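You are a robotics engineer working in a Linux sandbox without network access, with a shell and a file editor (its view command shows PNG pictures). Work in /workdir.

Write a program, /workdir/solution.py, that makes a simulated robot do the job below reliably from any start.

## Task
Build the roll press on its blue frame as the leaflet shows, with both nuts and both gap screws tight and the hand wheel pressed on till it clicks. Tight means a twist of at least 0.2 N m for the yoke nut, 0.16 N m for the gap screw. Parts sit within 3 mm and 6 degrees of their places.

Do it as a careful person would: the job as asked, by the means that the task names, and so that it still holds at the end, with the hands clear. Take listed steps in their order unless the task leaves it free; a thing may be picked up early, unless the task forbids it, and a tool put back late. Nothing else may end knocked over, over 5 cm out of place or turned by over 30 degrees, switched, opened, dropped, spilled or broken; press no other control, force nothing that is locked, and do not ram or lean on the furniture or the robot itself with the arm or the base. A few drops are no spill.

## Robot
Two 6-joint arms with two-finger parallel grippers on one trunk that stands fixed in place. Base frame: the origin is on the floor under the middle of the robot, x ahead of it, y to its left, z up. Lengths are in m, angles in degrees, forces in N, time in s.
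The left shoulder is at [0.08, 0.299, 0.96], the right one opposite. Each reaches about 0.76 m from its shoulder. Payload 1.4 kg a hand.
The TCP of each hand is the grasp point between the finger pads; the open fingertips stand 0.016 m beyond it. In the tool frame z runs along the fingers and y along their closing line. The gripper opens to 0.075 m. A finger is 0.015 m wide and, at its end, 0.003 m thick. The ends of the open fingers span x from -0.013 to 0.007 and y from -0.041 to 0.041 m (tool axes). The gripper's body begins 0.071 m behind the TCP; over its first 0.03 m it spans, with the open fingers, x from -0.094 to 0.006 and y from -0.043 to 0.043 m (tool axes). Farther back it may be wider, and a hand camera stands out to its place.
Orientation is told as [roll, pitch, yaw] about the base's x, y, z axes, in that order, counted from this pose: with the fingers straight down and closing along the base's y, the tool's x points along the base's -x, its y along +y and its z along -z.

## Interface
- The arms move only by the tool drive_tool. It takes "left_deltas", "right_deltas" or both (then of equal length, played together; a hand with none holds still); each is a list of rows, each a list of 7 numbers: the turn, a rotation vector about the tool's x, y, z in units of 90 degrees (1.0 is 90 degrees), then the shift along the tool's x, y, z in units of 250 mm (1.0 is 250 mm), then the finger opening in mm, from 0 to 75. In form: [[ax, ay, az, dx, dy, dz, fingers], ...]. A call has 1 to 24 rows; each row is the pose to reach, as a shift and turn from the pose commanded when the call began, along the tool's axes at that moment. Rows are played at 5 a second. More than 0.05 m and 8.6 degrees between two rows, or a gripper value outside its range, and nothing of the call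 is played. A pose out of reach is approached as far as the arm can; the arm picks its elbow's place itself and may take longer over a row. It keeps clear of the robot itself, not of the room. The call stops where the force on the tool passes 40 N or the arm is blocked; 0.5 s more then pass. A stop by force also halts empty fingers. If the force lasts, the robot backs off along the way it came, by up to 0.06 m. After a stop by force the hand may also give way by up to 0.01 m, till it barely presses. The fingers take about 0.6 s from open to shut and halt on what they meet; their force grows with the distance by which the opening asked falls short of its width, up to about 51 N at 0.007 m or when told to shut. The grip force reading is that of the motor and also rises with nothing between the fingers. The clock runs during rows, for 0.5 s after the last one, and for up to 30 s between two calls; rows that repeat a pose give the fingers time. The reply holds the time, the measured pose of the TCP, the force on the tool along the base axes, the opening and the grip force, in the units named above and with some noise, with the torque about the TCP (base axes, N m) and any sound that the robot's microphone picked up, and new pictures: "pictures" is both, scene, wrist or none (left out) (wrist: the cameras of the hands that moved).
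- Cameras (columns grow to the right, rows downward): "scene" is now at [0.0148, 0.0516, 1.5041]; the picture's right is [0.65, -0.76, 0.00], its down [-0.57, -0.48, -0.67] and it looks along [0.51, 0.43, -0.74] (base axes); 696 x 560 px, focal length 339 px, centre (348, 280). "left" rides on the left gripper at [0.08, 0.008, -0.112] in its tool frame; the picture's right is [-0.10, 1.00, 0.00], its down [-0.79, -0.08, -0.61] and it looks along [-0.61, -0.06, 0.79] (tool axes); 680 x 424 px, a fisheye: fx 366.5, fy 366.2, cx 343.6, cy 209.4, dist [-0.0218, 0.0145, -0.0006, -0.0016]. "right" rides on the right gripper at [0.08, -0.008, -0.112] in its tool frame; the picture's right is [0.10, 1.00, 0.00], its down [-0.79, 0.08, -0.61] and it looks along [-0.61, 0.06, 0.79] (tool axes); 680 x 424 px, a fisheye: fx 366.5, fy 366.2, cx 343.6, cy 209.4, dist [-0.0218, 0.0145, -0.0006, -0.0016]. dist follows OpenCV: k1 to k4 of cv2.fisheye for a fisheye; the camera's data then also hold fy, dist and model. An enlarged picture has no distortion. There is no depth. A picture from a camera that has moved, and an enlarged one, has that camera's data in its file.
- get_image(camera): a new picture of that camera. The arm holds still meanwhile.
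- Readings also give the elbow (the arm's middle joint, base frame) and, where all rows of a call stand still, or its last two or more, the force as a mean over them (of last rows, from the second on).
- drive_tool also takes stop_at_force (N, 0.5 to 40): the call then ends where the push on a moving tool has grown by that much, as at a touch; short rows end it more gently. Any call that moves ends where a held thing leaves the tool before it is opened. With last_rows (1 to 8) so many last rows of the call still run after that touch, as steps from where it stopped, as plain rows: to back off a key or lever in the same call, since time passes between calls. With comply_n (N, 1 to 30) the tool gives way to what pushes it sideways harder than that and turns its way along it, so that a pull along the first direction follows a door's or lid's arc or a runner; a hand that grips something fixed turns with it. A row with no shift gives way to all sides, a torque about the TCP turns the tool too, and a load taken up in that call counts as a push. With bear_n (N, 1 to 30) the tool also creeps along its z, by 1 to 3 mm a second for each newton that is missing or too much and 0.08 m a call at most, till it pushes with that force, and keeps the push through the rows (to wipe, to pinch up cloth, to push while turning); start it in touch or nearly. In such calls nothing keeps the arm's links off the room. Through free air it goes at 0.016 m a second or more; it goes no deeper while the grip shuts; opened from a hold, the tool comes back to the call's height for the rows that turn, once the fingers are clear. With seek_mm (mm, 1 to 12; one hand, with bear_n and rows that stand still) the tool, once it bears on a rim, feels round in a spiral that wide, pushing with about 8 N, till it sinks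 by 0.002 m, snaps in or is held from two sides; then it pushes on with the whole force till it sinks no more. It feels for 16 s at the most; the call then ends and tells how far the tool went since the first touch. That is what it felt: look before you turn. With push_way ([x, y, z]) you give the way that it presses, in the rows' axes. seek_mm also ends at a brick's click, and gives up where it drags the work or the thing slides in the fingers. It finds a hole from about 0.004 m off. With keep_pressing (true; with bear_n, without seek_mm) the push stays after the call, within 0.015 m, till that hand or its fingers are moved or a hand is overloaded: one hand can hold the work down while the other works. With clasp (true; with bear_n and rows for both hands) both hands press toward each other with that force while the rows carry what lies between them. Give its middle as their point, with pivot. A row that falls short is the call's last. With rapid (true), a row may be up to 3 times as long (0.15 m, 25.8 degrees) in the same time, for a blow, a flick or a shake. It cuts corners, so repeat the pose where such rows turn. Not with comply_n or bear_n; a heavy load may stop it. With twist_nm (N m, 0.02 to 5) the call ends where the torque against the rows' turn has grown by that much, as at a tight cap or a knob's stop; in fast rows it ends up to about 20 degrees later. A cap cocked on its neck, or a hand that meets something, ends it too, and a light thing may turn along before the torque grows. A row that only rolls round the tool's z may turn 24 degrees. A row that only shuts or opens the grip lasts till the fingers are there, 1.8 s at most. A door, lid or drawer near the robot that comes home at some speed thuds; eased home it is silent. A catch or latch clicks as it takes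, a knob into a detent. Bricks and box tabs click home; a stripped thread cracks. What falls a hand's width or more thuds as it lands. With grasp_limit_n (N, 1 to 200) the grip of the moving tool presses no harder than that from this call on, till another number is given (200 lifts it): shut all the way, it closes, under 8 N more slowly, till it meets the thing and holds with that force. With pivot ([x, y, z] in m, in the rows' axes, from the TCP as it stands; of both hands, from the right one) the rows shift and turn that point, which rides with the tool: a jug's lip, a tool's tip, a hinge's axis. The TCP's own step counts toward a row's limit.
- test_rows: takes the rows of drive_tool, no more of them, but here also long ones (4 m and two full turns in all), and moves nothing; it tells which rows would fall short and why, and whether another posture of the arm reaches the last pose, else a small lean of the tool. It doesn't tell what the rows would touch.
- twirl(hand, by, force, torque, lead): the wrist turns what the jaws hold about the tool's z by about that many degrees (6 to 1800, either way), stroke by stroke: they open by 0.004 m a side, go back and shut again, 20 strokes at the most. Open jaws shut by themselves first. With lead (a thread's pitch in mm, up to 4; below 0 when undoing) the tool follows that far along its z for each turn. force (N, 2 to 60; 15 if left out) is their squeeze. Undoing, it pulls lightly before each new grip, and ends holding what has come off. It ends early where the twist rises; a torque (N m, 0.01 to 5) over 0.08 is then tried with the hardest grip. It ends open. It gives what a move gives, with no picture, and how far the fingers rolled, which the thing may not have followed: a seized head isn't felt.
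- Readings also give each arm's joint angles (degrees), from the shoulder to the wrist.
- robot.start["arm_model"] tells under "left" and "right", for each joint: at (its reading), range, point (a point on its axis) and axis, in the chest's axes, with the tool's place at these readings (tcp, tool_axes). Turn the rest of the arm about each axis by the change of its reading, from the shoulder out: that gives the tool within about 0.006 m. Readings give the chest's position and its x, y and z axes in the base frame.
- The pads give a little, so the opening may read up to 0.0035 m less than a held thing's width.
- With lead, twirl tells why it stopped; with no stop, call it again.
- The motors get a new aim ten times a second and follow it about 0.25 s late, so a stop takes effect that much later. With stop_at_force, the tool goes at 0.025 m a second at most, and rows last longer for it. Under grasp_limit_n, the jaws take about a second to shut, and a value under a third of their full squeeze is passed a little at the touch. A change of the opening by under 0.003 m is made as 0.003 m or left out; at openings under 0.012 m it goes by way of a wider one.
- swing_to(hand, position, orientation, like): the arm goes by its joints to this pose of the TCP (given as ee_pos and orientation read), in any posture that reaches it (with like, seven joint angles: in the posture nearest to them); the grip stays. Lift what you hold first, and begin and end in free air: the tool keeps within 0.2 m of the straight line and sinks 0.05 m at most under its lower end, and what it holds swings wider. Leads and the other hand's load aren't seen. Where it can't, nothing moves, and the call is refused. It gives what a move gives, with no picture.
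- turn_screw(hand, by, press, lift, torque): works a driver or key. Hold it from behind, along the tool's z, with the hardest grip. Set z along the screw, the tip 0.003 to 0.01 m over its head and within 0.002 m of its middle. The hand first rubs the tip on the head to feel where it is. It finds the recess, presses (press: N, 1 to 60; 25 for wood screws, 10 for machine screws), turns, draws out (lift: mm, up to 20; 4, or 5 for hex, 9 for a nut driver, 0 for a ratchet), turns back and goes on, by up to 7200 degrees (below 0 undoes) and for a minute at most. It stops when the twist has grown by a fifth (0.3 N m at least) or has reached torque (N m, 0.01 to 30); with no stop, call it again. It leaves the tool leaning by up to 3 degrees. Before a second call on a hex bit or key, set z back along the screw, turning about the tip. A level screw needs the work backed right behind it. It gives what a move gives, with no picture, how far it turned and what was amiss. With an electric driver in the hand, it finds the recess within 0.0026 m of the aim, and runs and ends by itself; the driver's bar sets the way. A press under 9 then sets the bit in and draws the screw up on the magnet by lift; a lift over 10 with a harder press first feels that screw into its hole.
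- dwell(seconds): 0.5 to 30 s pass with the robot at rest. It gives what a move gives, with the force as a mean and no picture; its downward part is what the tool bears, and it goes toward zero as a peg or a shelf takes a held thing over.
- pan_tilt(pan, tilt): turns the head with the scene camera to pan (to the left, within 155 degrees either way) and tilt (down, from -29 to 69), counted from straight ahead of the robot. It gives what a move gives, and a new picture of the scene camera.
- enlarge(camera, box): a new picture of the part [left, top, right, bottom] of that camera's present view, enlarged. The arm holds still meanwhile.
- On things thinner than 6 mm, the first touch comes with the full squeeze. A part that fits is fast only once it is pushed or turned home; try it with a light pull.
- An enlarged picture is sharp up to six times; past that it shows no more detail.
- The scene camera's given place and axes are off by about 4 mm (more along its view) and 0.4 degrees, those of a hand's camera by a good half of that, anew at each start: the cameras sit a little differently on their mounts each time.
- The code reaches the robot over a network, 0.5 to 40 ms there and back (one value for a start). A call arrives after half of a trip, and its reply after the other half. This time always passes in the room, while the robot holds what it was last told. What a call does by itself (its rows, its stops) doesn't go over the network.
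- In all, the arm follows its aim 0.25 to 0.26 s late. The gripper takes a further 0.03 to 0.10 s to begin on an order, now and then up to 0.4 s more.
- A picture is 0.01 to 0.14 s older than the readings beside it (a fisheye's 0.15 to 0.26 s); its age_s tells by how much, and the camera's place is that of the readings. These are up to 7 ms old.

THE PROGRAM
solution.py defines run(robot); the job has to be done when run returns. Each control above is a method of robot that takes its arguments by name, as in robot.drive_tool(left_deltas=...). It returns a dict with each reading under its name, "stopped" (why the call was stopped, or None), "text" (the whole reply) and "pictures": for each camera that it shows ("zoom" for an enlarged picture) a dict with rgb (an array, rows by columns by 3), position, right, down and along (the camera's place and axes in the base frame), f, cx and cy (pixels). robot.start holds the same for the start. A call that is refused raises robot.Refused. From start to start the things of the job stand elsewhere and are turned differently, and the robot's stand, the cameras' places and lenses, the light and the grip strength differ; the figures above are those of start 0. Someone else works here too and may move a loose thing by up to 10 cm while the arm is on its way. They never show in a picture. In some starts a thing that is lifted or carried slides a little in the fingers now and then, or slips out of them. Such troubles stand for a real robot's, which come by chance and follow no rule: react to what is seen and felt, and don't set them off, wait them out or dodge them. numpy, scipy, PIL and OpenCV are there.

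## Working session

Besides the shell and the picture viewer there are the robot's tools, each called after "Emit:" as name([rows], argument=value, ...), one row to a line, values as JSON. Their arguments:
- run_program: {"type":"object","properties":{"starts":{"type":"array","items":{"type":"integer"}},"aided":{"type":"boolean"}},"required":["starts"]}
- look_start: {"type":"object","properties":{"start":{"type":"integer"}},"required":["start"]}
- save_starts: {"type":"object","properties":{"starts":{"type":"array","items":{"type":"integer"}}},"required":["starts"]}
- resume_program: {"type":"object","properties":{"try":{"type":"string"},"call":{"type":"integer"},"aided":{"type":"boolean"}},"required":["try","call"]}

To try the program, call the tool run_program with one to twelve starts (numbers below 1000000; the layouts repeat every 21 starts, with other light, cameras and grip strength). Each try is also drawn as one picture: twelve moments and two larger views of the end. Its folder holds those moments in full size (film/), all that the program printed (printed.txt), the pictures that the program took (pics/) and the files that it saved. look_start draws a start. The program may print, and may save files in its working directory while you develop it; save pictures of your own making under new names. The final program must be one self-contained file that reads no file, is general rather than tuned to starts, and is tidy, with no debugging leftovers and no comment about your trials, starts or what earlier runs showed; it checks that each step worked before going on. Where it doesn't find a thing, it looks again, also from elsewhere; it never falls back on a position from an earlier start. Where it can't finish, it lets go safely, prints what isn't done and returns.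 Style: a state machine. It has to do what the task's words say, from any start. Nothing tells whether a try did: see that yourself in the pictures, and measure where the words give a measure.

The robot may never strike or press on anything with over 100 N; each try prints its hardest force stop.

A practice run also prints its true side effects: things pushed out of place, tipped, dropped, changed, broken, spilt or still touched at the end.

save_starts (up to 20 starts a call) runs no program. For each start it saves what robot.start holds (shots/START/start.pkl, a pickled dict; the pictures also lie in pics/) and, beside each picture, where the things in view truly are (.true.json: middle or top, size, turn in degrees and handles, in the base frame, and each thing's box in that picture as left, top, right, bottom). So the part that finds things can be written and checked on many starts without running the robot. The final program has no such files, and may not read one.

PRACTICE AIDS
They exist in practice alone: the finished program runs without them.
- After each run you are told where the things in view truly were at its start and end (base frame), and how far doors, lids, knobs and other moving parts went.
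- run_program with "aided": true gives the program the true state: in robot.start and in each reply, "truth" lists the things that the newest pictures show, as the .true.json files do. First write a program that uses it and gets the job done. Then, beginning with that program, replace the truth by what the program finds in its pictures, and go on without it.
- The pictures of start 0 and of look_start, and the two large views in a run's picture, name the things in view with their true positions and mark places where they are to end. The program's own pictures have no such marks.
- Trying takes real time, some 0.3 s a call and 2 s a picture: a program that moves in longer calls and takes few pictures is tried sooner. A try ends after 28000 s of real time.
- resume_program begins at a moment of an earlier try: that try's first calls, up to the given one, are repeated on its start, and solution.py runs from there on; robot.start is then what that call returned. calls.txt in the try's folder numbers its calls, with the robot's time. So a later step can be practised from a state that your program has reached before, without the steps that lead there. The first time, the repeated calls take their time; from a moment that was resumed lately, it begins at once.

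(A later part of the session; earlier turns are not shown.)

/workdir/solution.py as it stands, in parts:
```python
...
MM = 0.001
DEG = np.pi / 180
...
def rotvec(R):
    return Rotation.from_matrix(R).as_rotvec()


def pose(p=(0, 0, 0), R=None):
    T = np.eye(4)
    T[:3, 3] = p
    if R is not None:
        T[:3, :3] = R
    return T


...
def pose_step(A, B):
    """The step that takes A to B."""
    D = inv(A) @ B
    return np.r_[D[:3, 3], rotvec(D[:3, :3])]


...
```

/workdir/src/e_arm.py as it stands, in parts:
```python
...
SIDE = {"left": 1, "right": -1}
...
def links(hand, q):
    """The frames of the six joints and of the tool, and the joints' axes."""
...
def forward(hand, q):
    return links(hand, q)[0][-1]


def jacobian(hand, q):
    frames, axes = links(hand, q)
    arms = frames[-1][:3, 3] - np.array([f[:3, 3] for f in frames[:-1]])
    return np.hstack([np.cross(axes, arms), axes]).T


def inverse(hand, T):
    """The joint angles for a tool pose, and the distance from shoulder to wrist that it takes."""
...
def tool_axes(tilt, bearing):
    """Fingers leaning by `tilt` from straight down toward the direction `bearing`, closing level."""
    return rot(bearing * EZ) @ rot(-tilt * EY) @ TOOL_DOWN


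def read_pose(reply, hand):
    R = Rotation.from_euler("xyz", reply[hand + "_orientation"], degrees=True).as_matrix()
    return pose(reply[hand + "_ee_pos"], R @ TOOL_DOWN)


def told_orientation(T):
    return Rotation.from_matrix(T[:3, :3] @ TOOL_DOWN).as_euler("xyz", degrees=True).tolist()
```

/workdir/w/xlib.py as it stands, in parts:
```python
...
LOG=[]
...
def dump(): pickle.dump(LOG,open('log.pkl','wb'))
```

```bash
cd /workdir
cat >> src/e_arm.py <<'E'


def read_joints(reply, hand):
    """The motor angles, sharpened by the finer readings of the tool's and the elbow's place."""
    told = np.delete(reply[hand + "_joint angles"], 2) * DEG
    T, q = read_pose(reply, hand), told.copy()
    for _ in range(2):
        frames, axes = links(hand, q)
        elbow = np.zeros((3, 6))
        for j in range(2):
            elbow[:, j] = np.cross(axes[j], frames[2][:3, 3] - frames[j][:3, 3])
        J = jacobian(hand, q)
        A = np.vstack([J[:3] / (0.07 * MM), J[3:] / (0.04 * DEG), elbow / (0.4 * MM), np.eye(6) / (0.04 * DEG)])
        b = np.r_[(T[:3, 3] - frames[-1][:3, 3]) / (0.07 * MM), rotvec(T[:3, :3] @ frames[-1][:3, :3].T) / (0.04 * DEG),
                  (reply[hand + "_elbow"] - frames[2][:3, 3]) / (0.4 * MM), (told - q) / (0.04 * DEG)]
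        q = q + np.linalg.lstsq(A, b, rcond=None)[0]
    return q
E
cat src/*.py w/xlib.py > solution.py; cat >> solution.py <<'E'
def run(robot):
    try: main(robot)
    finally: dump()
def main(robot):
    H=['left','right']; cmd={}; q0={}
    for h in H:
        T=pose([.60,.17*SIDE[h],.93],tool_axes(38*DEG,.2*SIDE[h])); robot.swing_to(hand=h,position=T[:3,3].tolist(),orientation=told_orientation(T)); cmd[h]=T; q0[h]=inverse(h,T)[0]
    Q={}
    def play(tag,f):
        a={}; qs={}
        for h in H:
            qs[h]=f(h); rows=[]
            for q in qs[h]:
                e=pose_step(cmd[h],forward(h,q)); rows.append([*map(float,e[3:]/(90*DEG)),*map(float,e[:3]/.25),40])
            a[h+'_deltas']=rows; cmd[h]=forward(h,qs[h][-1])
        r=robot.drive_tool(**a)
        for h in H:
            Q[h]=read_joints(r,h); LOG.append(dict(tag=tag,hand=h,qs=np.array(qs[h]),q=Q[h],t=r['t'],F=r[h+'_ft_force'],M=r[h+'_ft_torque']))
    B=np.array([.5,2.,1.4,1.6,.9,.8])*DEG
    play('init',lambda h:[q0[h]-B*k for k in (.7,1.4,2,1,0,0,0)])
    for k in range(1,15): play('stair',lambda h:[q0[h]+B*k*.08])
    for k in [0,.1,.2,.3,0,.1]:
        play('ramp',lambda h:[q0[h]+B*(k+s) for s in (-1,-2,-3,-3,-2,-1,0,0,0)])
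    for k in [0,.1,.2,.3]:
        play('rampn',lambda h:[q0[h]+B*(k-s) for s in (-1,-2,-3,-3,-2,-1,0,0,0)])
    for A in [.9,1.0,1.1,1.2,1.3,1.4,1.5,1.7,-.9,-1,-1.1,-1.2,-1.3,-1.4,-1.5,-1.7]:
        play('pulse',lambda h:[Q[h],Q[h]+A*B,Q[h]]) 
    for k in [0,.2,.4,0]:
        play('dither',lambda h:[q0[h]+B*k]+[q0[h]+B*(k+s*(-1)**(i//2)) for i,s in enumerate(np.linspace(2.2,.6,16))]+[q0[h]+B*k])
E
```

```text
(no output)
```

Emit:
run_program(starts=[1,2,3], aided=true)

```text
start 1: the program crashed; ended at 15 s after 18 calls; force stops 0; side effects: none; picture: runs/011_start1/film.png
truly, at the start (base frame, m): lower roll middle [0.434, 0.224, 0.771], turned 15.0 degrees; long-ended upper roll middle [0.506, 0.233, 0.771], turned 15.0 degrees; press yoke middle [0.638, 0.264, 0.746], turned -101.0 degrees; half bearing middle [0.472, 0.091, 0.749], turned -104.0 degrees; double bearing middle [0.465, -0.071, 0.757], turned -78.0 degrees; half bearing middle [0.394, -0.081, 0.749], turned -93.0 degrees; feed table middle [0.732, -0.252, 0.758], turned -81.0 degrees; half bearing middle [0.475, 0.01, 0.749], turned -109.0 degrees; double bearing middle [0.397, -0.028, 0.757], turned -98.0 degrees; half bearing middle [0.456, -0.202, 0.749], turned -96.0 degrees; feed table middle [0.663, -0.248, 0.758], turned -111.0 degrees; yoke nut middle [0.391, -0.188, 0.749], turned -104.0 degrees; gap screw middle [0.565, -0.272, 0.77], turned -87.0 degrees; yoke nut middle [0.427, -0.329, 0.749], turned -60.0 degrees; gap screw middle [0.568, -0.332, 0.77], turned -87.0 degrees; hand wheel middle [0.54, -0.173, 0.776], turned -1.0 degrees
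truly, at the end (base frame, m): lower roll middle [0.434, 0.224, 0.771], turned 15.0 degrees; long-ended upper roll middle [0.506, 0.233, 0.771], turned 15.0 degrees; press yoke middle [0.638, 0.264, 0.746], turned -101.0 degrees; half bearing middle [0.472, 0.091, 0.749], turned -104.0 degrees; double bearing middle [0.465, -0.071, 0.757], turned -78.0 degrees; half bearing middle [0.394, -0.081, 0.749], turned -93.0 degrees; feed table middle [0.732, -0.252, 0.758], turned -81.0 degrees; half bearing middle [0.475, 0.01, 0.749], turned -109.0 degrees; double bearing middle [0.397, -0.028, 0.757], turned -98.0 degrees; half bearing middle [0.456, -0.202, 0.749], turned -96.0 degrees; feed table middle [0.663, -0.248, 0.758], turned -111.0 degrees; yoke nut middle [0.391, -0.188, 0.749], turned -104.0 degrees; gap screw middle [0.565, -0.272, 0.77], turned -87.0 degrees; yoke nut middle [0.427, -0.329, 0.749], turned -60.0 degrees; gap screw middle [0.568, -0.332, 0.77], turned -87.0 degrees; hand wheel middle [0.54, -0.173, 0.776], turned -1.0 degrees
Traceback (most recent call last):
  File "solution.py", line 689, in run
    try: main(robot)
         ~~~~^^^^^^^
  File "solution.py", line 710, in main
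    play('ramp',lambda h:[q0[h]+B*(k+s) for s in (-1,-2,-3,-3,-2,-1,0,0,0)])
    ~~~~^^^^^^^^^^^^^^^^^^^^^^^^^^^^^^^^^^^^^^^^^^^^^^^^^^^^^^^^^^^^^^^^^^^^
  File "solution.py", line 703, in play
    r=robot.drive_tool(**a)
Refused: row 1 steps farther than a row can; nothing moved

start 2: the program crashed; ended at 15 s after 18 calls; force stops 0; side effects: none; picture: runs/011_start2/film.png
truly, at the start (base frame, m): lower roll middle [0.416, 0.215, 0.771], turned 2.0 degrees; long-ended upper roll middle [0.488, 0.207, 0.771], turned 2.0 degrees; press yoke middle [0.597, 0.312, 0.746], turned -104.0 degrees; half bearing middle [0.447, 0.066, 0.749], turned -87.0 degrees; double bearing middle [0.404, -0.062, 0.757], turned -100.0 degrees; half bearing middle [0.412, -0.224, 0.749], turned -107.0 degrees; feed table middle [0.669, -0.172, 0.758], turned -92.0 degrees; half bearing middle [0.417, 0.0, 0.749], turned -82.0 degrees; double bearing middle [0.404, -0.149, 0.757], turned -76.0 degrees; half bearing middle [0.461, -0.328, 0.749], turned -84.0 degrees; feed table middle [0.684, -0.325, 0.758], turned -118.0 degrees; yoke nut middle [0.605, -0.152, 0.749], turned -124.0 degrees; gap screw middle [0.569, -0.326, 0.77], turned -93.0 degrees; yoke nut middle [0.395, -0.34, 0.749], turned -102.0 degrees; gap screw middle [0.567, -0.386, 0.77], turned -93.0 degrees; hand wheel middle [0.521, -0.205, 0.776], turned 25.0 degrees
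truly, at the end (base frame, m): lower roll middle [0.416, 0.215, 0.771], turned 2.0 degrees; long-ended upper roll middle [0.488, 0.207, 0.771], turned 2.0 degrees; press yoke middle [0.597, 0.312, 0.746], turned -104.0 degrees; half bearing middle [0.447, 0.066, 0.749], turned -87.0 degrees; double bearing middle [0.404, -0.062, 0.757], turned -100.0 degrees; half bearing middle [0.412, -0.224, 0.749], turned -107.0 degrees; feed table middle [0.669, -0.172, 0.758], turned -92.0 degrees; half bearing middle [0.417, 0.0, 0.749], turned -82.0 degrees; double bearing middle [0.404, -0.149, 0.757], turned -76.0 degrees; half bearing middle [0.461, -0.328, 0.749], turned -84.0 degrees; feed table middle [0.684, -0.325, 0.758], turned -118.0 degrees; yoke nut middle [0.605, -0.152, 0.749], turned -124.0 degrees; gap screw middle [0.569, -0.326, 0.77], turned -93.0 degrees; yoke nut middle [0.395, -0.34, 0.749], turned -102.0 degrees; gap screw middle [0.567, -0.386, 0.77], turned -93.0 degrees; hand wheel middle [0.521, -0.205, 0.776], turned 25.0 degrees
Traceback (most recent call last):
  File "solution.py", line 689, in run
    try: main(robot)
         ~~~~^^^^^^^
  File "solution.py", line 710, in main
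    play('ramp',lambda h:[q0[h]+B*(k+s) for s in (-1,-2,-3,-3,-2,-1,0,0,0)])
    ~~~~^^^^^^^^^^^^^^^^^^^^^^^^^^^^^^^^^^^^^^^^^^^^^^^^^^^^^^^^^^^^^^^^^^^^
  File "solution.py", line 703, in play
    r=robot.drive_tool(**a)
Refused: row 1 steps farther than a row can; nothing moved

start 3: the program crashed; ended at 15 s after 18 calls; force stops 0; side effects: none; picture: runs/011_start3/film.png
truly, at the start (base frame, m): lower roll middle [0.436, 0.344, 0.771], turned -9.0 degrees; long-ended upper roll middle [0.505, 0.322, 0.771], turned -9.0 degrees; press yoke middle [0.701, 0.244, 0.746], turned -97.0 degrees; half bearing middle [0.445, 0.138, 0.749], turned -90.0 degrees; double bearing middle [0.4, -0.058, 0.757], turned -110.0 degrees; half bearing middle [0.454, -0.197, 0.749], turned -65.0 degrees; feed table middle [0.653, -0.219, 0.758], turned -114.0 degrees; half bearing middle [0.43, 0.073, 0.749], turned -85.0 degrees; double bearing middle [0.407, -0.14, 0.757], turned -99.0 degrees; half bearing middle [0.449, -0.259, 0.749], turned -113.0 degrees; feed table middle [0.736, -0.34, 0.758], turned -52.0 degrees; yoke nut middle [0.56, -0.281, 0.749], turned -52.0 degrees; gap screw middle [0.568, -0.349, 0.77], turned -86.0 degrees; yoke nut middle [0.509, -0.273, 0.749], turned -79.0 degrees; gap screw middle [0.572, -0.408, 0.77], turned -86.0 degrees; hand wheel middle [0.564, -0.193, 0.776], turned 20.0 degrees
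truly, at the end (base frame, m): lower roll middle [0.436, 0.344, 0.771], turned -9.0 degrees; long-ended upper roll middle [0.505, 0.322, 0.771], turned -9.0 degrees; press yoke middle [0.701, 0.244, 0.746], turned -97.0 degrees; half bearing middle [0.445, 0.138, 0.749], turned -90.0 degrees; double bearing middle [0.4, -0.058, 0.757], turned -110.0 degrees; half bearing middle [0.454, -0.197, 0.749], turned -65.0 degrees; feed table middle [0.653, -0.219, 0.758], turned -114.0 degrees; half bearing middle [0.43, 0.073, 0.749], turned -85.0 degrees; double bearing middle [0.407, -0.14, 0.757], turned -99.0 degrees; half bearing middle [0.449, -0.259, 0.749], turned -113.0 degrees; feed table middle [0.736, -0.34, 0.758], turned -52.0 degrees; yoke nut middle [0.56, -0.281, 0.749], turned -52.0 degrees; gap screw middle [0.568, -0.349, 0.77], turned -86.0 degrees; yoke nut middle [0.509, -0.273, 0.749], turned -79.0 degrees; gap screw middle [0.572, -0.408, 0.77], turned -86.0 degrees; hand wheel middle [0.564, -0.193, 0.776], turned 20.0 degrees
Traceback (most recent call last):
  File "solution.py", line 689, in run
    try: main(robot)
         ~~~~^^^^^^^
  File "solution.py", line 710, in main
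    play('ramp',lambda h:[q0[h]+B*(k+s) for s in (-1,-2,-3,-3,-2,-1,0,0,0)])
    ~~~~^^^^^^^^^^^^^^^^^^^^^^^^^^^^^^^^^^^^^^^^^^^^^^^^^^^^^^^^^^^^^^^^^^^^
  File "solution.py", line 703, in play
    r=robot.drive_tool(**a)
Refused: row 1 steps farther than a row can; nothing moved
```

```bash
cd /workdir; ls -ld --time-style=full-iso runs/01[1-9]* runs/01[1-9]*/solution.py| awk '{print $7,$9}'
```

```text
06:07:33.044961045 runs/011_start1
06:07:07.363675449 runs/011_start1/solution.py
06:07:34.244961096 runs/011_start2
06:07:07.985211044 runs/011_start2/solution.py
06:07:34.688961115 runs/011_start3
06:07:08.925323566 runs/011_start3/solution.py
```

```bash
cd /workdir && ls -la . src w runs && wc -l src/*.py
```

```text
.:
total 68
drwxr-xr-x  8 agent agent  4096 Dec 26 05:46 .
drwxr-xr-x 22 root  root   4096 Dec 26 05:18 ..
drwxr-xr-x  2 agent agent  4096 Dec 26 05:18 pics
drwxr-xr-x 13 agent agent  4096 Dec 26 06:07 runs
drwxr-xr-x 31 agent agent  4096 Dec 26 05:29 shots
-rw-r--r--  1 agent agent 32190 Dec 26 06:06 solution.py
drwxr-xr-x  2 agent agent  4096 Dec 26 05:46 src
drwxr-xr-x  3 agent agent  4096 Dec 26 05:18 start0
drwxr-xr-x  2 agent agent  4096 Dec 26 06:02 w

runs:
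total 52
drwxr-xr-x 13 agent agent 4096 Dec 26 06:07 .
drwxr-xr-x  8 agent agent 4096 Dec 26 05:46 ..
drwxr-xr-x  4 agent agent 4096 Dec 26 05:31 003_start1
drwxr-xr-x  4 agent agent 4096 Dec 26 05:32 004_start1
drwxr-xr-x  4 agent agent 4096 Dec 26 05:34 005_start1
drwxr-xr-x  4 agent agent 4096 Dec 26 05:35 006_start1
drwxr-xr-x  4 agent agent 4096 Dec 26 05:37 007_start1
drwxr-xr-x  4 agent agent 4096 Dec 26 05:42 008_start1
drwxr-xr-x  4 agent agent 4096 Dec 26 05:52 009_start1
drwxr-xr-x  4 agent agent 4096 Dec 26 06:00 010_start1
drwxr-xr-x  4 agent agent 4096 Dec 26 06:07 011_start1
drwxr-xr-x  4 agent agent 4096 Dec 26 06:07 011_start2
drwxr-xr-x  4 agent agent 4096 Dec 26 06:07 011_start3

src:
total 44
drwxr-xr-x 2 agent agent 4096 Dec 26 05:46 .
drwxr-xr-x 8 agent agent 4096 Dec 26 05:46 ..
-rw-r--r-- 1 agent agent 1581 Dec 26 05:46 a_geom.py
-rw-r--r-- 1 agent agent 8111 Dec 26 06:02 b_shape.py
-rw-r--r-- 1 agent agent 5798 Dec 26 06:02 c_models.py
-rw-r--r-- 1 agent agent 9906 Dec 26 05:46 d_vision.py
-rw-r--r-- 1 agent agent 3634 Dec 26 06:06 e_arm.py

w:
total 16360
drwxr-xr-x 2 agent agent    4096 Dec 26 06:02 .
drwxr-xr-x 8 agent agent    4096 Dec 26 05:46 ..
-rw-r--r-- 1 agent agent    2134 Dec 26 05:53 ba.py
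-rw-r--r-- 1 agent agent    1115 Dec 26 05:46 dev.py
-rw-r--r-- 1 agent agent     786 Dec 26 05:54 frame_d.pkl
-rw-r--r-- 1 agent agent    3524 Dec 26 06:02 frames.pkl
-rw-r--r-- 1 agent agent     812 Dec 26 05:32 k0.py
-rw-r--r-- 1 agent agent    1720 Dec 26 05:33 kin.py
-rw-r--r-- 1 agent agent 3598353 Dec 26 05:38 leaf.png
-rw-r--r-- 1 agent agent 5748547 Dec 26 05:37 leaf_full.png
-rw-r--r-- 1 agent agent     839 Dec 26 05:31 lib0.py
-rw-r--r-- 1 agent agent 2145507 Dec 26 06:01 m1.png
-rw-r--r-- 1 agent agent 5102410 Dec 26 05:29 m2.png
-rw-r--r-- 1 agent agent     786 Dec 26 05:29 mont.py
-rw-r--r-- 1 agent agent     215 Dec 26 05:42 mr.py
-rw-r--r-- 1 agent agent   57101 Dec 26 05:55 obs9.pkl
-rw-r--r-- 1 agent agent    4210 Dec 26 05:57 pm.py
-rw-r--r-- 1 agent agent     560 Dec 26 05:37 stitch.py
-rw-r--r-- 1 agent agent     653 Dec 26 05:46 t1.py
-rw-r--r-- 1 agent agent     360 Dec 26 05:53 t2.py
-rw-r--r-- 1 agent agent     819 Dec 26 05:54 t3.py
-rw-r--r-- 1 agent agent     581 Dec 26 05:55 t4.py
-rw-r--r-- 1 agent agent    2252 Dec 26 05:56 t5.py
-rw-r--r-- 1 agent agent    2322 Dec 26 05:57 t6.py
-rw-r--r-- 1 agent agent     945 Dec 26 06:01 t7.py
-rw-r--r-- 1 agent agent     982 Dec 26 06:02 t8.py
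-rw-r--r-- 1 agent agent    1660 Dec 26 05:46 xlib.py
   78 src/a_geom.py
  154 src/b_shape.py
  140 src/c_models.py
  208 src/d_vision.py
   82 src/e_arm.py
  662 total
```

```bash
cd /workdir && cat src/a_geom.py src/b_shape.py src/c_models.py
```

```text
import cv2
import numpy as np
from scipy.spatial.transform import Rotation

MM = 0.001
DEG = np.pi / 180
EX, EY, EZ = np.eye(3)


# ---------------------------------------------------------------- poses

def unit(v):
    v = np.asarray(v, float)
    return v / np.maximum(np.linalg.norm(v, axis=-1, keepdims=True), 1e-12)


def norm(v):
    return float(np.linalg.norm(v))


def rot(v):
    return cv2.Rodrigues(np.array(v, float))[0]


def rotvec(R):
    return Rotation.from_matrix(R).as_rotvec()


def pose(p=(0, 0, 0), R=None):
    T = np.eye(4)
    T[:3, 3] = p
    if R is not None:
        T[:3, :3] = R
    return T


def inv(T):
    return pose(-T[:3, :3].T @ T[:3, 3], T[:3, :3].T)


def apply(T, P):
    return np.asarray(P, float) @ T[:3, :3].T + T[:3, 3]


def step_pose(T, d):
    """T moved by the shift d[:3] and the turn d[3:], both in its own axes."""
    return T @ pose(d[:3], rot(d[3:]))


def pose_step(A, B):
    """The step that takes A to B."""
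    D = inv(A) @ B
    return np.r_[D[:3, 3], rotvec(D[:3, :3])]


def blend(A, B, s):
    return step_pose(A, s * pose_step(A, B))


def shifted(T, v):
    return pose(v) @ T


def turned(T, point, turn):
    """T turned by the rotation vector `turn` about a line through `point`."""
    return pose(point, rot(turn)) @ pose(-np.asarray(point)) @ T


def heading(T):
    return float(np.arctan2(T[1, 0] - T[0, 1], T[0, 0] + T[1, 1]))


def wrap(a, period=2 * np.pi):
    return (a + period / 2) % period - period / 2


def skew(v):
    return np.array([[0, -v[2], v[1]], [v[2], 0, -v[0]], [-v[1], v[0], 0.0]])
# ---------------------------------------------------------------- shapes

COLOURS = ["blue", "bronze", "yellow", "red", "white", "black", "green", "steel"]
FREE = -1  # owner of an edge that is kept although it lies on a solid: the rim of a hole


class Shape:
    """A union of convex solids, given in mm, with sample points on their edges."""

    def __init__(self, spacing):
        self.spacing = spacing
        self.solids = []
        self.rows = []
        self.corners = []

    def _count(self, length):
        return max(1, int(length / self.spacing + 0.513))

    def _sample(self, P, T, n1, n2, radius, colour, tube=0, owner=None):
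        """Edge points between two faces, or (tube) points on the axis of a cylinder, for one of its sides."""
        n = len(P)
        full = [np.broadcast_to(np.asarray(a, float), (n, 3)) for a in (P, T, n1, n2)]
        tail = [radius, COLOURS.index(colour), tube, len(self.solids) if owner is None else owner]
        self.rows.append(np.hstack(full + [np.broadcast_to(tail, (n, 4))]))

    def edge(self, a, b, n1, n2, radius, colour, owner=None):
        a, b = np.asarray(a, float), np.asarray(b, float)
        length = norm(b - a)
        along = (b - a) / length
        trim = min(0.2 * length, 0.5 + radius)
        n = self._count(length)
        s = trim + (length - 2 * trim) * (np.arange(n) + 0.5) / n
        inward = radius * (n1 + n2) / (1 + n1 @ n2)
        self._sample(a + s[:, None] * along - inward, along, n1, n2, radius, colour, 0, owner)

    def hull(self, low, high, colour, radius=0.0, edges=True):
        """The convex solid between two polygons whose corners correspond."""
        low, high = np.asarray(low, float), np.asarray(high, float)
        middle = (low.mean(0) + high.mean(0)) / 2
        n = len(low)

        def face(a, b, c):
            normal = unit(np.cross(b - a, c - a))
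            return normal if normal @ (a - middle) > 0 else -normal

        caps = [face(*low[:3]), face(*high[:3])]
        sides = [face(low[i], low[(i + 1) % n], high[i]) for i in range(n)]
        for i in range(n if edges else 0):
            j = (i + 1) % n
            self.edge(low[i], low[j], caps[0], sides[i], radius, colour)
            self.edge(high[i], high[j], caps[1], sides[i], radius, colour)
            self.edge(low[i], high[i], sides[i - 1], sides[i], radius, colour)
        normals = np.array(caps + sides)
        corners = np.vstack([low, high])
        self.solids.append((normals, (corners @ normals.T).max(0)))
        self.corners.append(corners)

    def prism(self, outline, z0, z1, colour, radius=0.0, edges=True, axes=(0, 1, 2)):
        ends = []
        for z in (z0, z1):
            P = np.zeros((len(outline), 3))
            P[:, list(axes)] = np.c_[outline, np.full(len(outline), z)]
            ends.append(P)
        self.hull(*ends, colour, radius, edges)

    def box(self, x, y, z, colour, radius=0.0, edges=True):
        outline = [(x[0], y[0]), (x[1], y[0]), (x[1], y[1]), (x[0], y[1])]
        self.prism(outline, min(z), max(z), colour, radius, edges)

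    def ring(self, centre, axis, r, cap, side, colour, arc=(0, 360), owner=None):
        """A circular edge between faces whose normals are given as (outward, axial)."""
        axis = np.asarray(axis, float)
        u = np.roll(np.abs(axis), 1)
        v = np.cross(np.abs(axis), u)
        n = max(6, self._count(1.3 * r * (arc[1] - arc[0]) * DEG))
        a = (arc[0] + (arc[1] - arc[0]) * (np.arange(n) + 0.5) / n)[:, None] * DEG
        out = np.cos(a) * u + np.sin(a) * v
        normals = [unit(k[0] * out + k[1] * axis) for k in (cap, side)]
        self._sample(centre + r * out, np.cross(axis, out), *normals, 0.0, colour, 0, owner)

    def rod(self, base, axis, length, r, colour, chamfer=(0, 0), edges=True):
        """A cylinder from `base` along one of the axes, with chamfered ends."""
        base, axis = np.asarray(base, float), np.asarray(axis, float)
        if edges:
            for at, c, sign in ((0, chamfer[0], -1), (length, chamfer[1], 1)):
                self.ring(base + at * axis, axis, r - c, (0, sign), (1, sign * (c > 0)), colour)
                if c > 0:
                    self.ring(base + (at - sign * c) * axis, axis, r, (1, sign), (1, 0), colour)
            n = self._count(length)
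            s = chamfer[0] + (length - sum(chamfer)) * (np.arange(n) + 0.5) / n
            for side in (-1, 1):
                self._sample(base + s[:, None] * axis, axis, axis, axis, r, colour, side)
        u = np.roll(np.abs(axis), 1)
        a = np.arange(12)[:, None] * 30 * DEG
        rim = (r - 0.3 * max(chamfer)) * (np.cos(a) * u + np.sin(a) * np.cross(axis, u))
        self.hull(base + rim, base + length * axis + rim, colour, edges=False)

    def done(self):
        """Convert to metres and drop the samples that lie on or in another solid."""
        self.normals = np.vstack([n for n, _ in self.solids])
        self.offsets = np.concatenate([d for _, d in self.solids]) * MM
        self.first = np.cumsum([0] + [len(d) for _, d in self.solids[:-1]])
        self.corners = [c * MM for c in self.corners]
        self.cloud = np.vstack(self.corners)
        self.middle = (self.cloud.min(0) + self.cloud.max(0)) / 2
        self.size = np.linalg.norm(self.cloud - self.middle, axis=1).max()
        rows = np.vstack(self.rows) if self.rows else np.zeros((0, 16))
        rows[:, :3] *= MM
        rows[:, 12] *= MM
        depth = self.depths(rows[:, :3] + rows[:, 12:13] * unit(rows[:, 6:9] + rows[:, 9:12]) * (rows[:, 14:15] == 0))
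        own = rows[:, 15].astype(int)[:, None] == np.arange(len(self.solids))
        rows = rows[(np.where(own, 1, depth).min(1) > 0.11 * MM) | (rows[:, 14] != 0) | (rows[:, 15] == FREE)]
        self.P, self.T, self.n1, self.n2 = (rows[:, i:i + 3] for i in (0, 3, 6, 9))
        self.radius, self.colour, self.tube = rows[:, 12], rows[:, 13].astype(int), rows[:, 14]
        return self

    def depths(self, P):
        """For each point and solid: about how far outside the point lies (below 0: inside)."""
        if len(P) == 0:
            return np.zeros((0, len(self.solids)))
        return np.maximum.reduceat(P @ self.normals.T - self.offsets, self.first, axis=1)

    def crossings(self, eye, P, grow):
        """Where the rays from `eye` (0) through the points (1) enter each solid; inf if they miss."""
        slope = (P - eye) @ self.normals.T
        room = self.offsets + grow - self.normals @ eye
        t = room / np.where(np.abs(slope) < 1e-12, 1e-12, slope)
        enter = np.maximum.reduceat(np.where(slope < 0, t, 0), self.first, axis=1)
        leave = np.minimum.reduceat(np.where(slope < 0, np.inf, t), self.first, axis=1)
        return np.where(enter < leave, enter, np.inf)

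    def hides(self, eye, P, grow):
        return self.crossings(eye, P, grow).min(1) < 1

    def outline(self, eye):
        """The edge points seen from `eye`: place, tangent, outward normal, colour, and whether on a contour."""
        view = unit(eye - self.P)
        f1, f2 = (self.n1 * view).sum(1), (self.n2 * view).sum(1)
        tube = self.tube != 0
        contour = tube | ((f1 > 0) != (f2 > 0))
        crease = ~tube & (f1 > 0.12) & (f2 > 0.12)
        side = unit(np.cross(self.T, view))
        sign = np.where(tube, self.tube, np.sign((side * (self.n1 + self.n2)).sum(1)))
        side *= sign[:, None]
        toward = eye - self.P
        toward -= self.T * (toward * self.T).sum(1)[:, None]
        lean = np.clip(self.radius / np.maximum(np.linalg.norm(toward, axis=1), 1e-6), 0, 1)[:, None]
        out = np.where(contour[:, None], side * np.sqrt(1 - lean ** 2) + unit(toward) * lean, unit(self.n1 + self.n2))
        P = self.P + self.radius[:, None] * out
        index = np.flatnonzero(contour | crease)
        probe = P[index] + 0.45 * MM * out[index] + 0.3 * MM * view[index]
        probe += (0.45 * self.radius[index] * ~tube[index])[:, None] * out[index]
        index = index[~self.hides(eye, probe, -0.1 * MM)]
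        return P[index], self.T[index], side[index], self.colour[index], contour[index], index
# ---------------------------------------------------------------- the press and its parts
# Frame axes: x from its front to its back, y toward the gears, z up from the bench. Sizes in mm.

STAND_Y, STUD_X, BLOCK_X = 66.0, 25.7, 46.0
SILL_TOP, POST_TOP, STUD_TOP, PIN_TOP, BLOCK_TOP, PEG_TOP = 31.0, 105.0, 127.0, 115.5, 35.2, 45.0
HALF_HIGH, DOUBLE_HIGH, YOKE_HIGH, NUT_HIGH, SCREW_HIGH, KNOB_FOOT = 17.8, 34.3, 12.0, 18.0, 53.0, 39.5
SHAFT_END, HUB_END = 102.0, 32.5


def mirrored(a, b):
    return [(a, b), (-b, -a)]


def polygon(n, r, centre=(0, 0)):
    a = np.arange(n) * 2 * np.pi / n
    return np.c_[np.cos(a), np.sin(a)] * r + centre


def frame_shape():
    s = Shape(2.5)
    s.box((-69.4, 69.4), (-104.7, 104.7), (0, 12.3), "blue", 1.5)
    for y in mirrored(57.1, 74.9):
        s.box((-35.8, 35.8), y, (12.3, SILL_TOP), "blue", 1.8)
        for x in mirrored(15.7, 35.8):
            s.box(x, y, (SILL_TOP, POST_TOP), "blue", 1.8)
    for x in mirrored(35.9, 56.1):
        s.box(x, (-22, 22), (12.3, BLOCK_TOP), "blue", 2.5)
    for i in (-1, 1):
        for j in (-1, 1):
            top, chamfer = (PIN_TOP, 1.5) if i == j else (STUD_TOP, 1.0)
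            s.rod((i * STUD_X, j * STAND_Y, POST_TOP), EZ, top - POST_TOP, 3.88, "steel", (0, chamfer))
            s.rod((i * BLOCK_X, j * 11, BLOCK_TOP), EZ, PEG_TOP - BLOCK_TOP, 2.95, "steel", (0, 1))
            s.prism(polygon(6, 7, (i * 58, j * 93)), 12.3, 18.5, "steel")
    return s.done()


def bearing_shape(high, groove_up, groove_down):
    s = Shape(1.2)
    a, w, g = 15.0, 12.6, 7.4
    s.box((-g, g), (-w, w), (g * groove_down, high - g * groove_up), "bronze", edges=False)
    for x in mirrored(g, a):
        s.box(x, (-w, w), (0, high), "bronze", edges=False)
    for z, up, grooved, arc in ((high, 1, groove_up, (100, 260)), (0, -1, groove_down, (-80, 80))):
        for i in (-1, 1):
            s.edge((i * a, -9.7, z), (i * a, 9.7, z), up * EZ, i * EX, 0, "bronze", FREE)
            for x in mirrored(g, a) if grooved else [(-a, a)]:
                s.edge((x[0], i * w, z), (x[1], i * w, z), up * EZ, i * EY, 0, "bronze", FREE)
            if grooved:
                s.edge((i * g, -w, z), (i * g, w, z), up * EZ, -i * EX, 0, "bronze", FREE)
                s.ring(np.array([0, i * w, z]), EY, g, (0, i), (-1, 0), "bronze", arc, FREE)
    for x in mirrored(a, 19.6):
        for y in mirrored(9.7, w):
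            s.box(x, y, (0, high), "bronze")
    return s.done()


def roll_shape(long_end):
    s = Shape(1.6)
    s.rod((0, -35, 0), EY, 70, 16.4, "steel")
    for i in (-1, 1):
        s.rod((0, i * 35, 0), i * EY, 17.7, 9, "steel")
        s.rod((0, i * 52.7, 0), i * EY, 28.3, 6.8, "steel")
    s.rod((0, 81, 0), EY, 9, 17.9, "black")
    if long_end:
        s.rod((0, -81, 0), -EY, SHAFT_END - 81, 6, "steel", (0, 1))
    return s.done()


def yoke_shape():
    s = Shape(1.8)
    x, c = 35.9, 3.2
    for a, b in mirrored(54, 78):
        outline = [(-x, a + c), (c - x, a), (x - c, a), (x, a + c), (x, b - c), (x - c, b), (c - x, b), (-x, b - c)]
        s.prism(outline, 0, YOKE_HIGH, "yellow", 0.8)
        for hole in (-STUD_X, 0, STUD_X):
            s.ring(np.array([hole, (a + b) / 2, YOKE_HIGH - 1.5]), EZ, 4.6, (0, 1), (-1, 0), "yellow", owner=FREE)
    s.box((-12.1, 12.1), (-54, 54), (0, YOKE_HIGH), "yellow", 0.8)
    return s.done()


def nut_shape():
    s = Shape(1.0)
    s.rod((0, 0, 0), EZ, 6.5, 7.3, "bronze")
    s.rod((0, 0, 6.5), EZ, NUT_HIGH - 6.5, 11.6, "bronze")
    s.ring(np.array([0, 0, NUT_HIGH]), EZ, 4.5, (0, 1), (-1, 0), "bronze", owner=FREE)
    return s.done()


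def screw_shape():
    s = Shape(1.2)
    s.rod((0, 0, 0), EZ, KNOB_FOOT, 3.9, "steel", (0.8, 0))
    s.rod((0, 0, KNOB_FOOT), EZ, SCREW_HIGH - KNOB_FOOT, 15.2, "red")
    return s.done()


def table_shape():
    s = Shape(1.5)
    s.box((-10, 10), (-20, 20), (0, 29), "white", 0.5)
    s.box((-21, 21), (-27, 27), (29, 32), "white", 0.5)
    for y in mirrored(24, 27):
        s.box((-21, 21), y, (32, 37), "white", 0.5)
    return s.done()


def wheel_shape():
    s = Shape(1.5)
    s.rod((0, 0, 0), EY, 13.8, 30, "black")
    s.rod((0, 13.8, 0), EY, HUB_END - 13.8, 11.8, "black")
    s.rod((0, 0, 0), -EY, 1.6, 10, "steel")
    return s.done()


FRAME = frame_shape()
SHAPES = {"lower half": bearing_shape(HALF_HIGH, True, False), "upper half": bearing_shape(HALF_HIGH, False, True),
          "double": bearing_shape(DOUBLE_HIGH, True, True), "lower roll": roll_shape(False),
          "upper roll": roll_shape(True), "yoke": yoke_shape(), "nut": nut_shape(), "screw": screw_shape(),
          "table": table_shape(), "wheel": wheel_shape()}

# Cross sections of a finger in tool axes: z, x from and to, inner and outer face beyond the half opening.
FINGER = [(16, -5, 7, 0, 3), (0, -20, 7, 0.4, 7), (-20, -39, 8, 1.2, 18), (-38, -58, 9, 2, 31), (-53, -95, 9, 3, 31)]


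def hand_shape(hand, opening, with_camera=True):
    """The gripper in tool axes, for an opening in m."""
    s = Shape(3.0)
    h = opening / MM / 2
    for i in (-1, 1):
        cuts = [[(x, i * (h + y), z) for x, y in ((x0, y0), (x1, y0), (x1, y1), (x0, y1))] for z, x0, x1, y0, y1 in FINGER]
        for a, b in zip(cuts, cuts[1:]):
            s.hull(a, b, "black", edges=False)
    wide = max(46, h + 31)
    s.box((-95, 9), (-wide, wide), (-66, -53), "black", edges=False)
    s.box((-95, 9), (-46, 46), (-88, -66), "black", edges=False)
    s.box((-93, -15), (-29, 29), (-150, -88), "black", edges=False)
    s.box((-82, -6), (-38, 38), (-215, -150), "black", edges=False)
    if with_camera:
        y = 7.5 * SIDE[hand]
        s.box((-15, 75), (y - 5, y + 5), (-129, -119), "black", edges=False)
        s.prism(polygon(4, 16, (83, -124)), y - 12, y + 12, "black", edges=False, axes=(0, 2, 1))
    return s.done()
```

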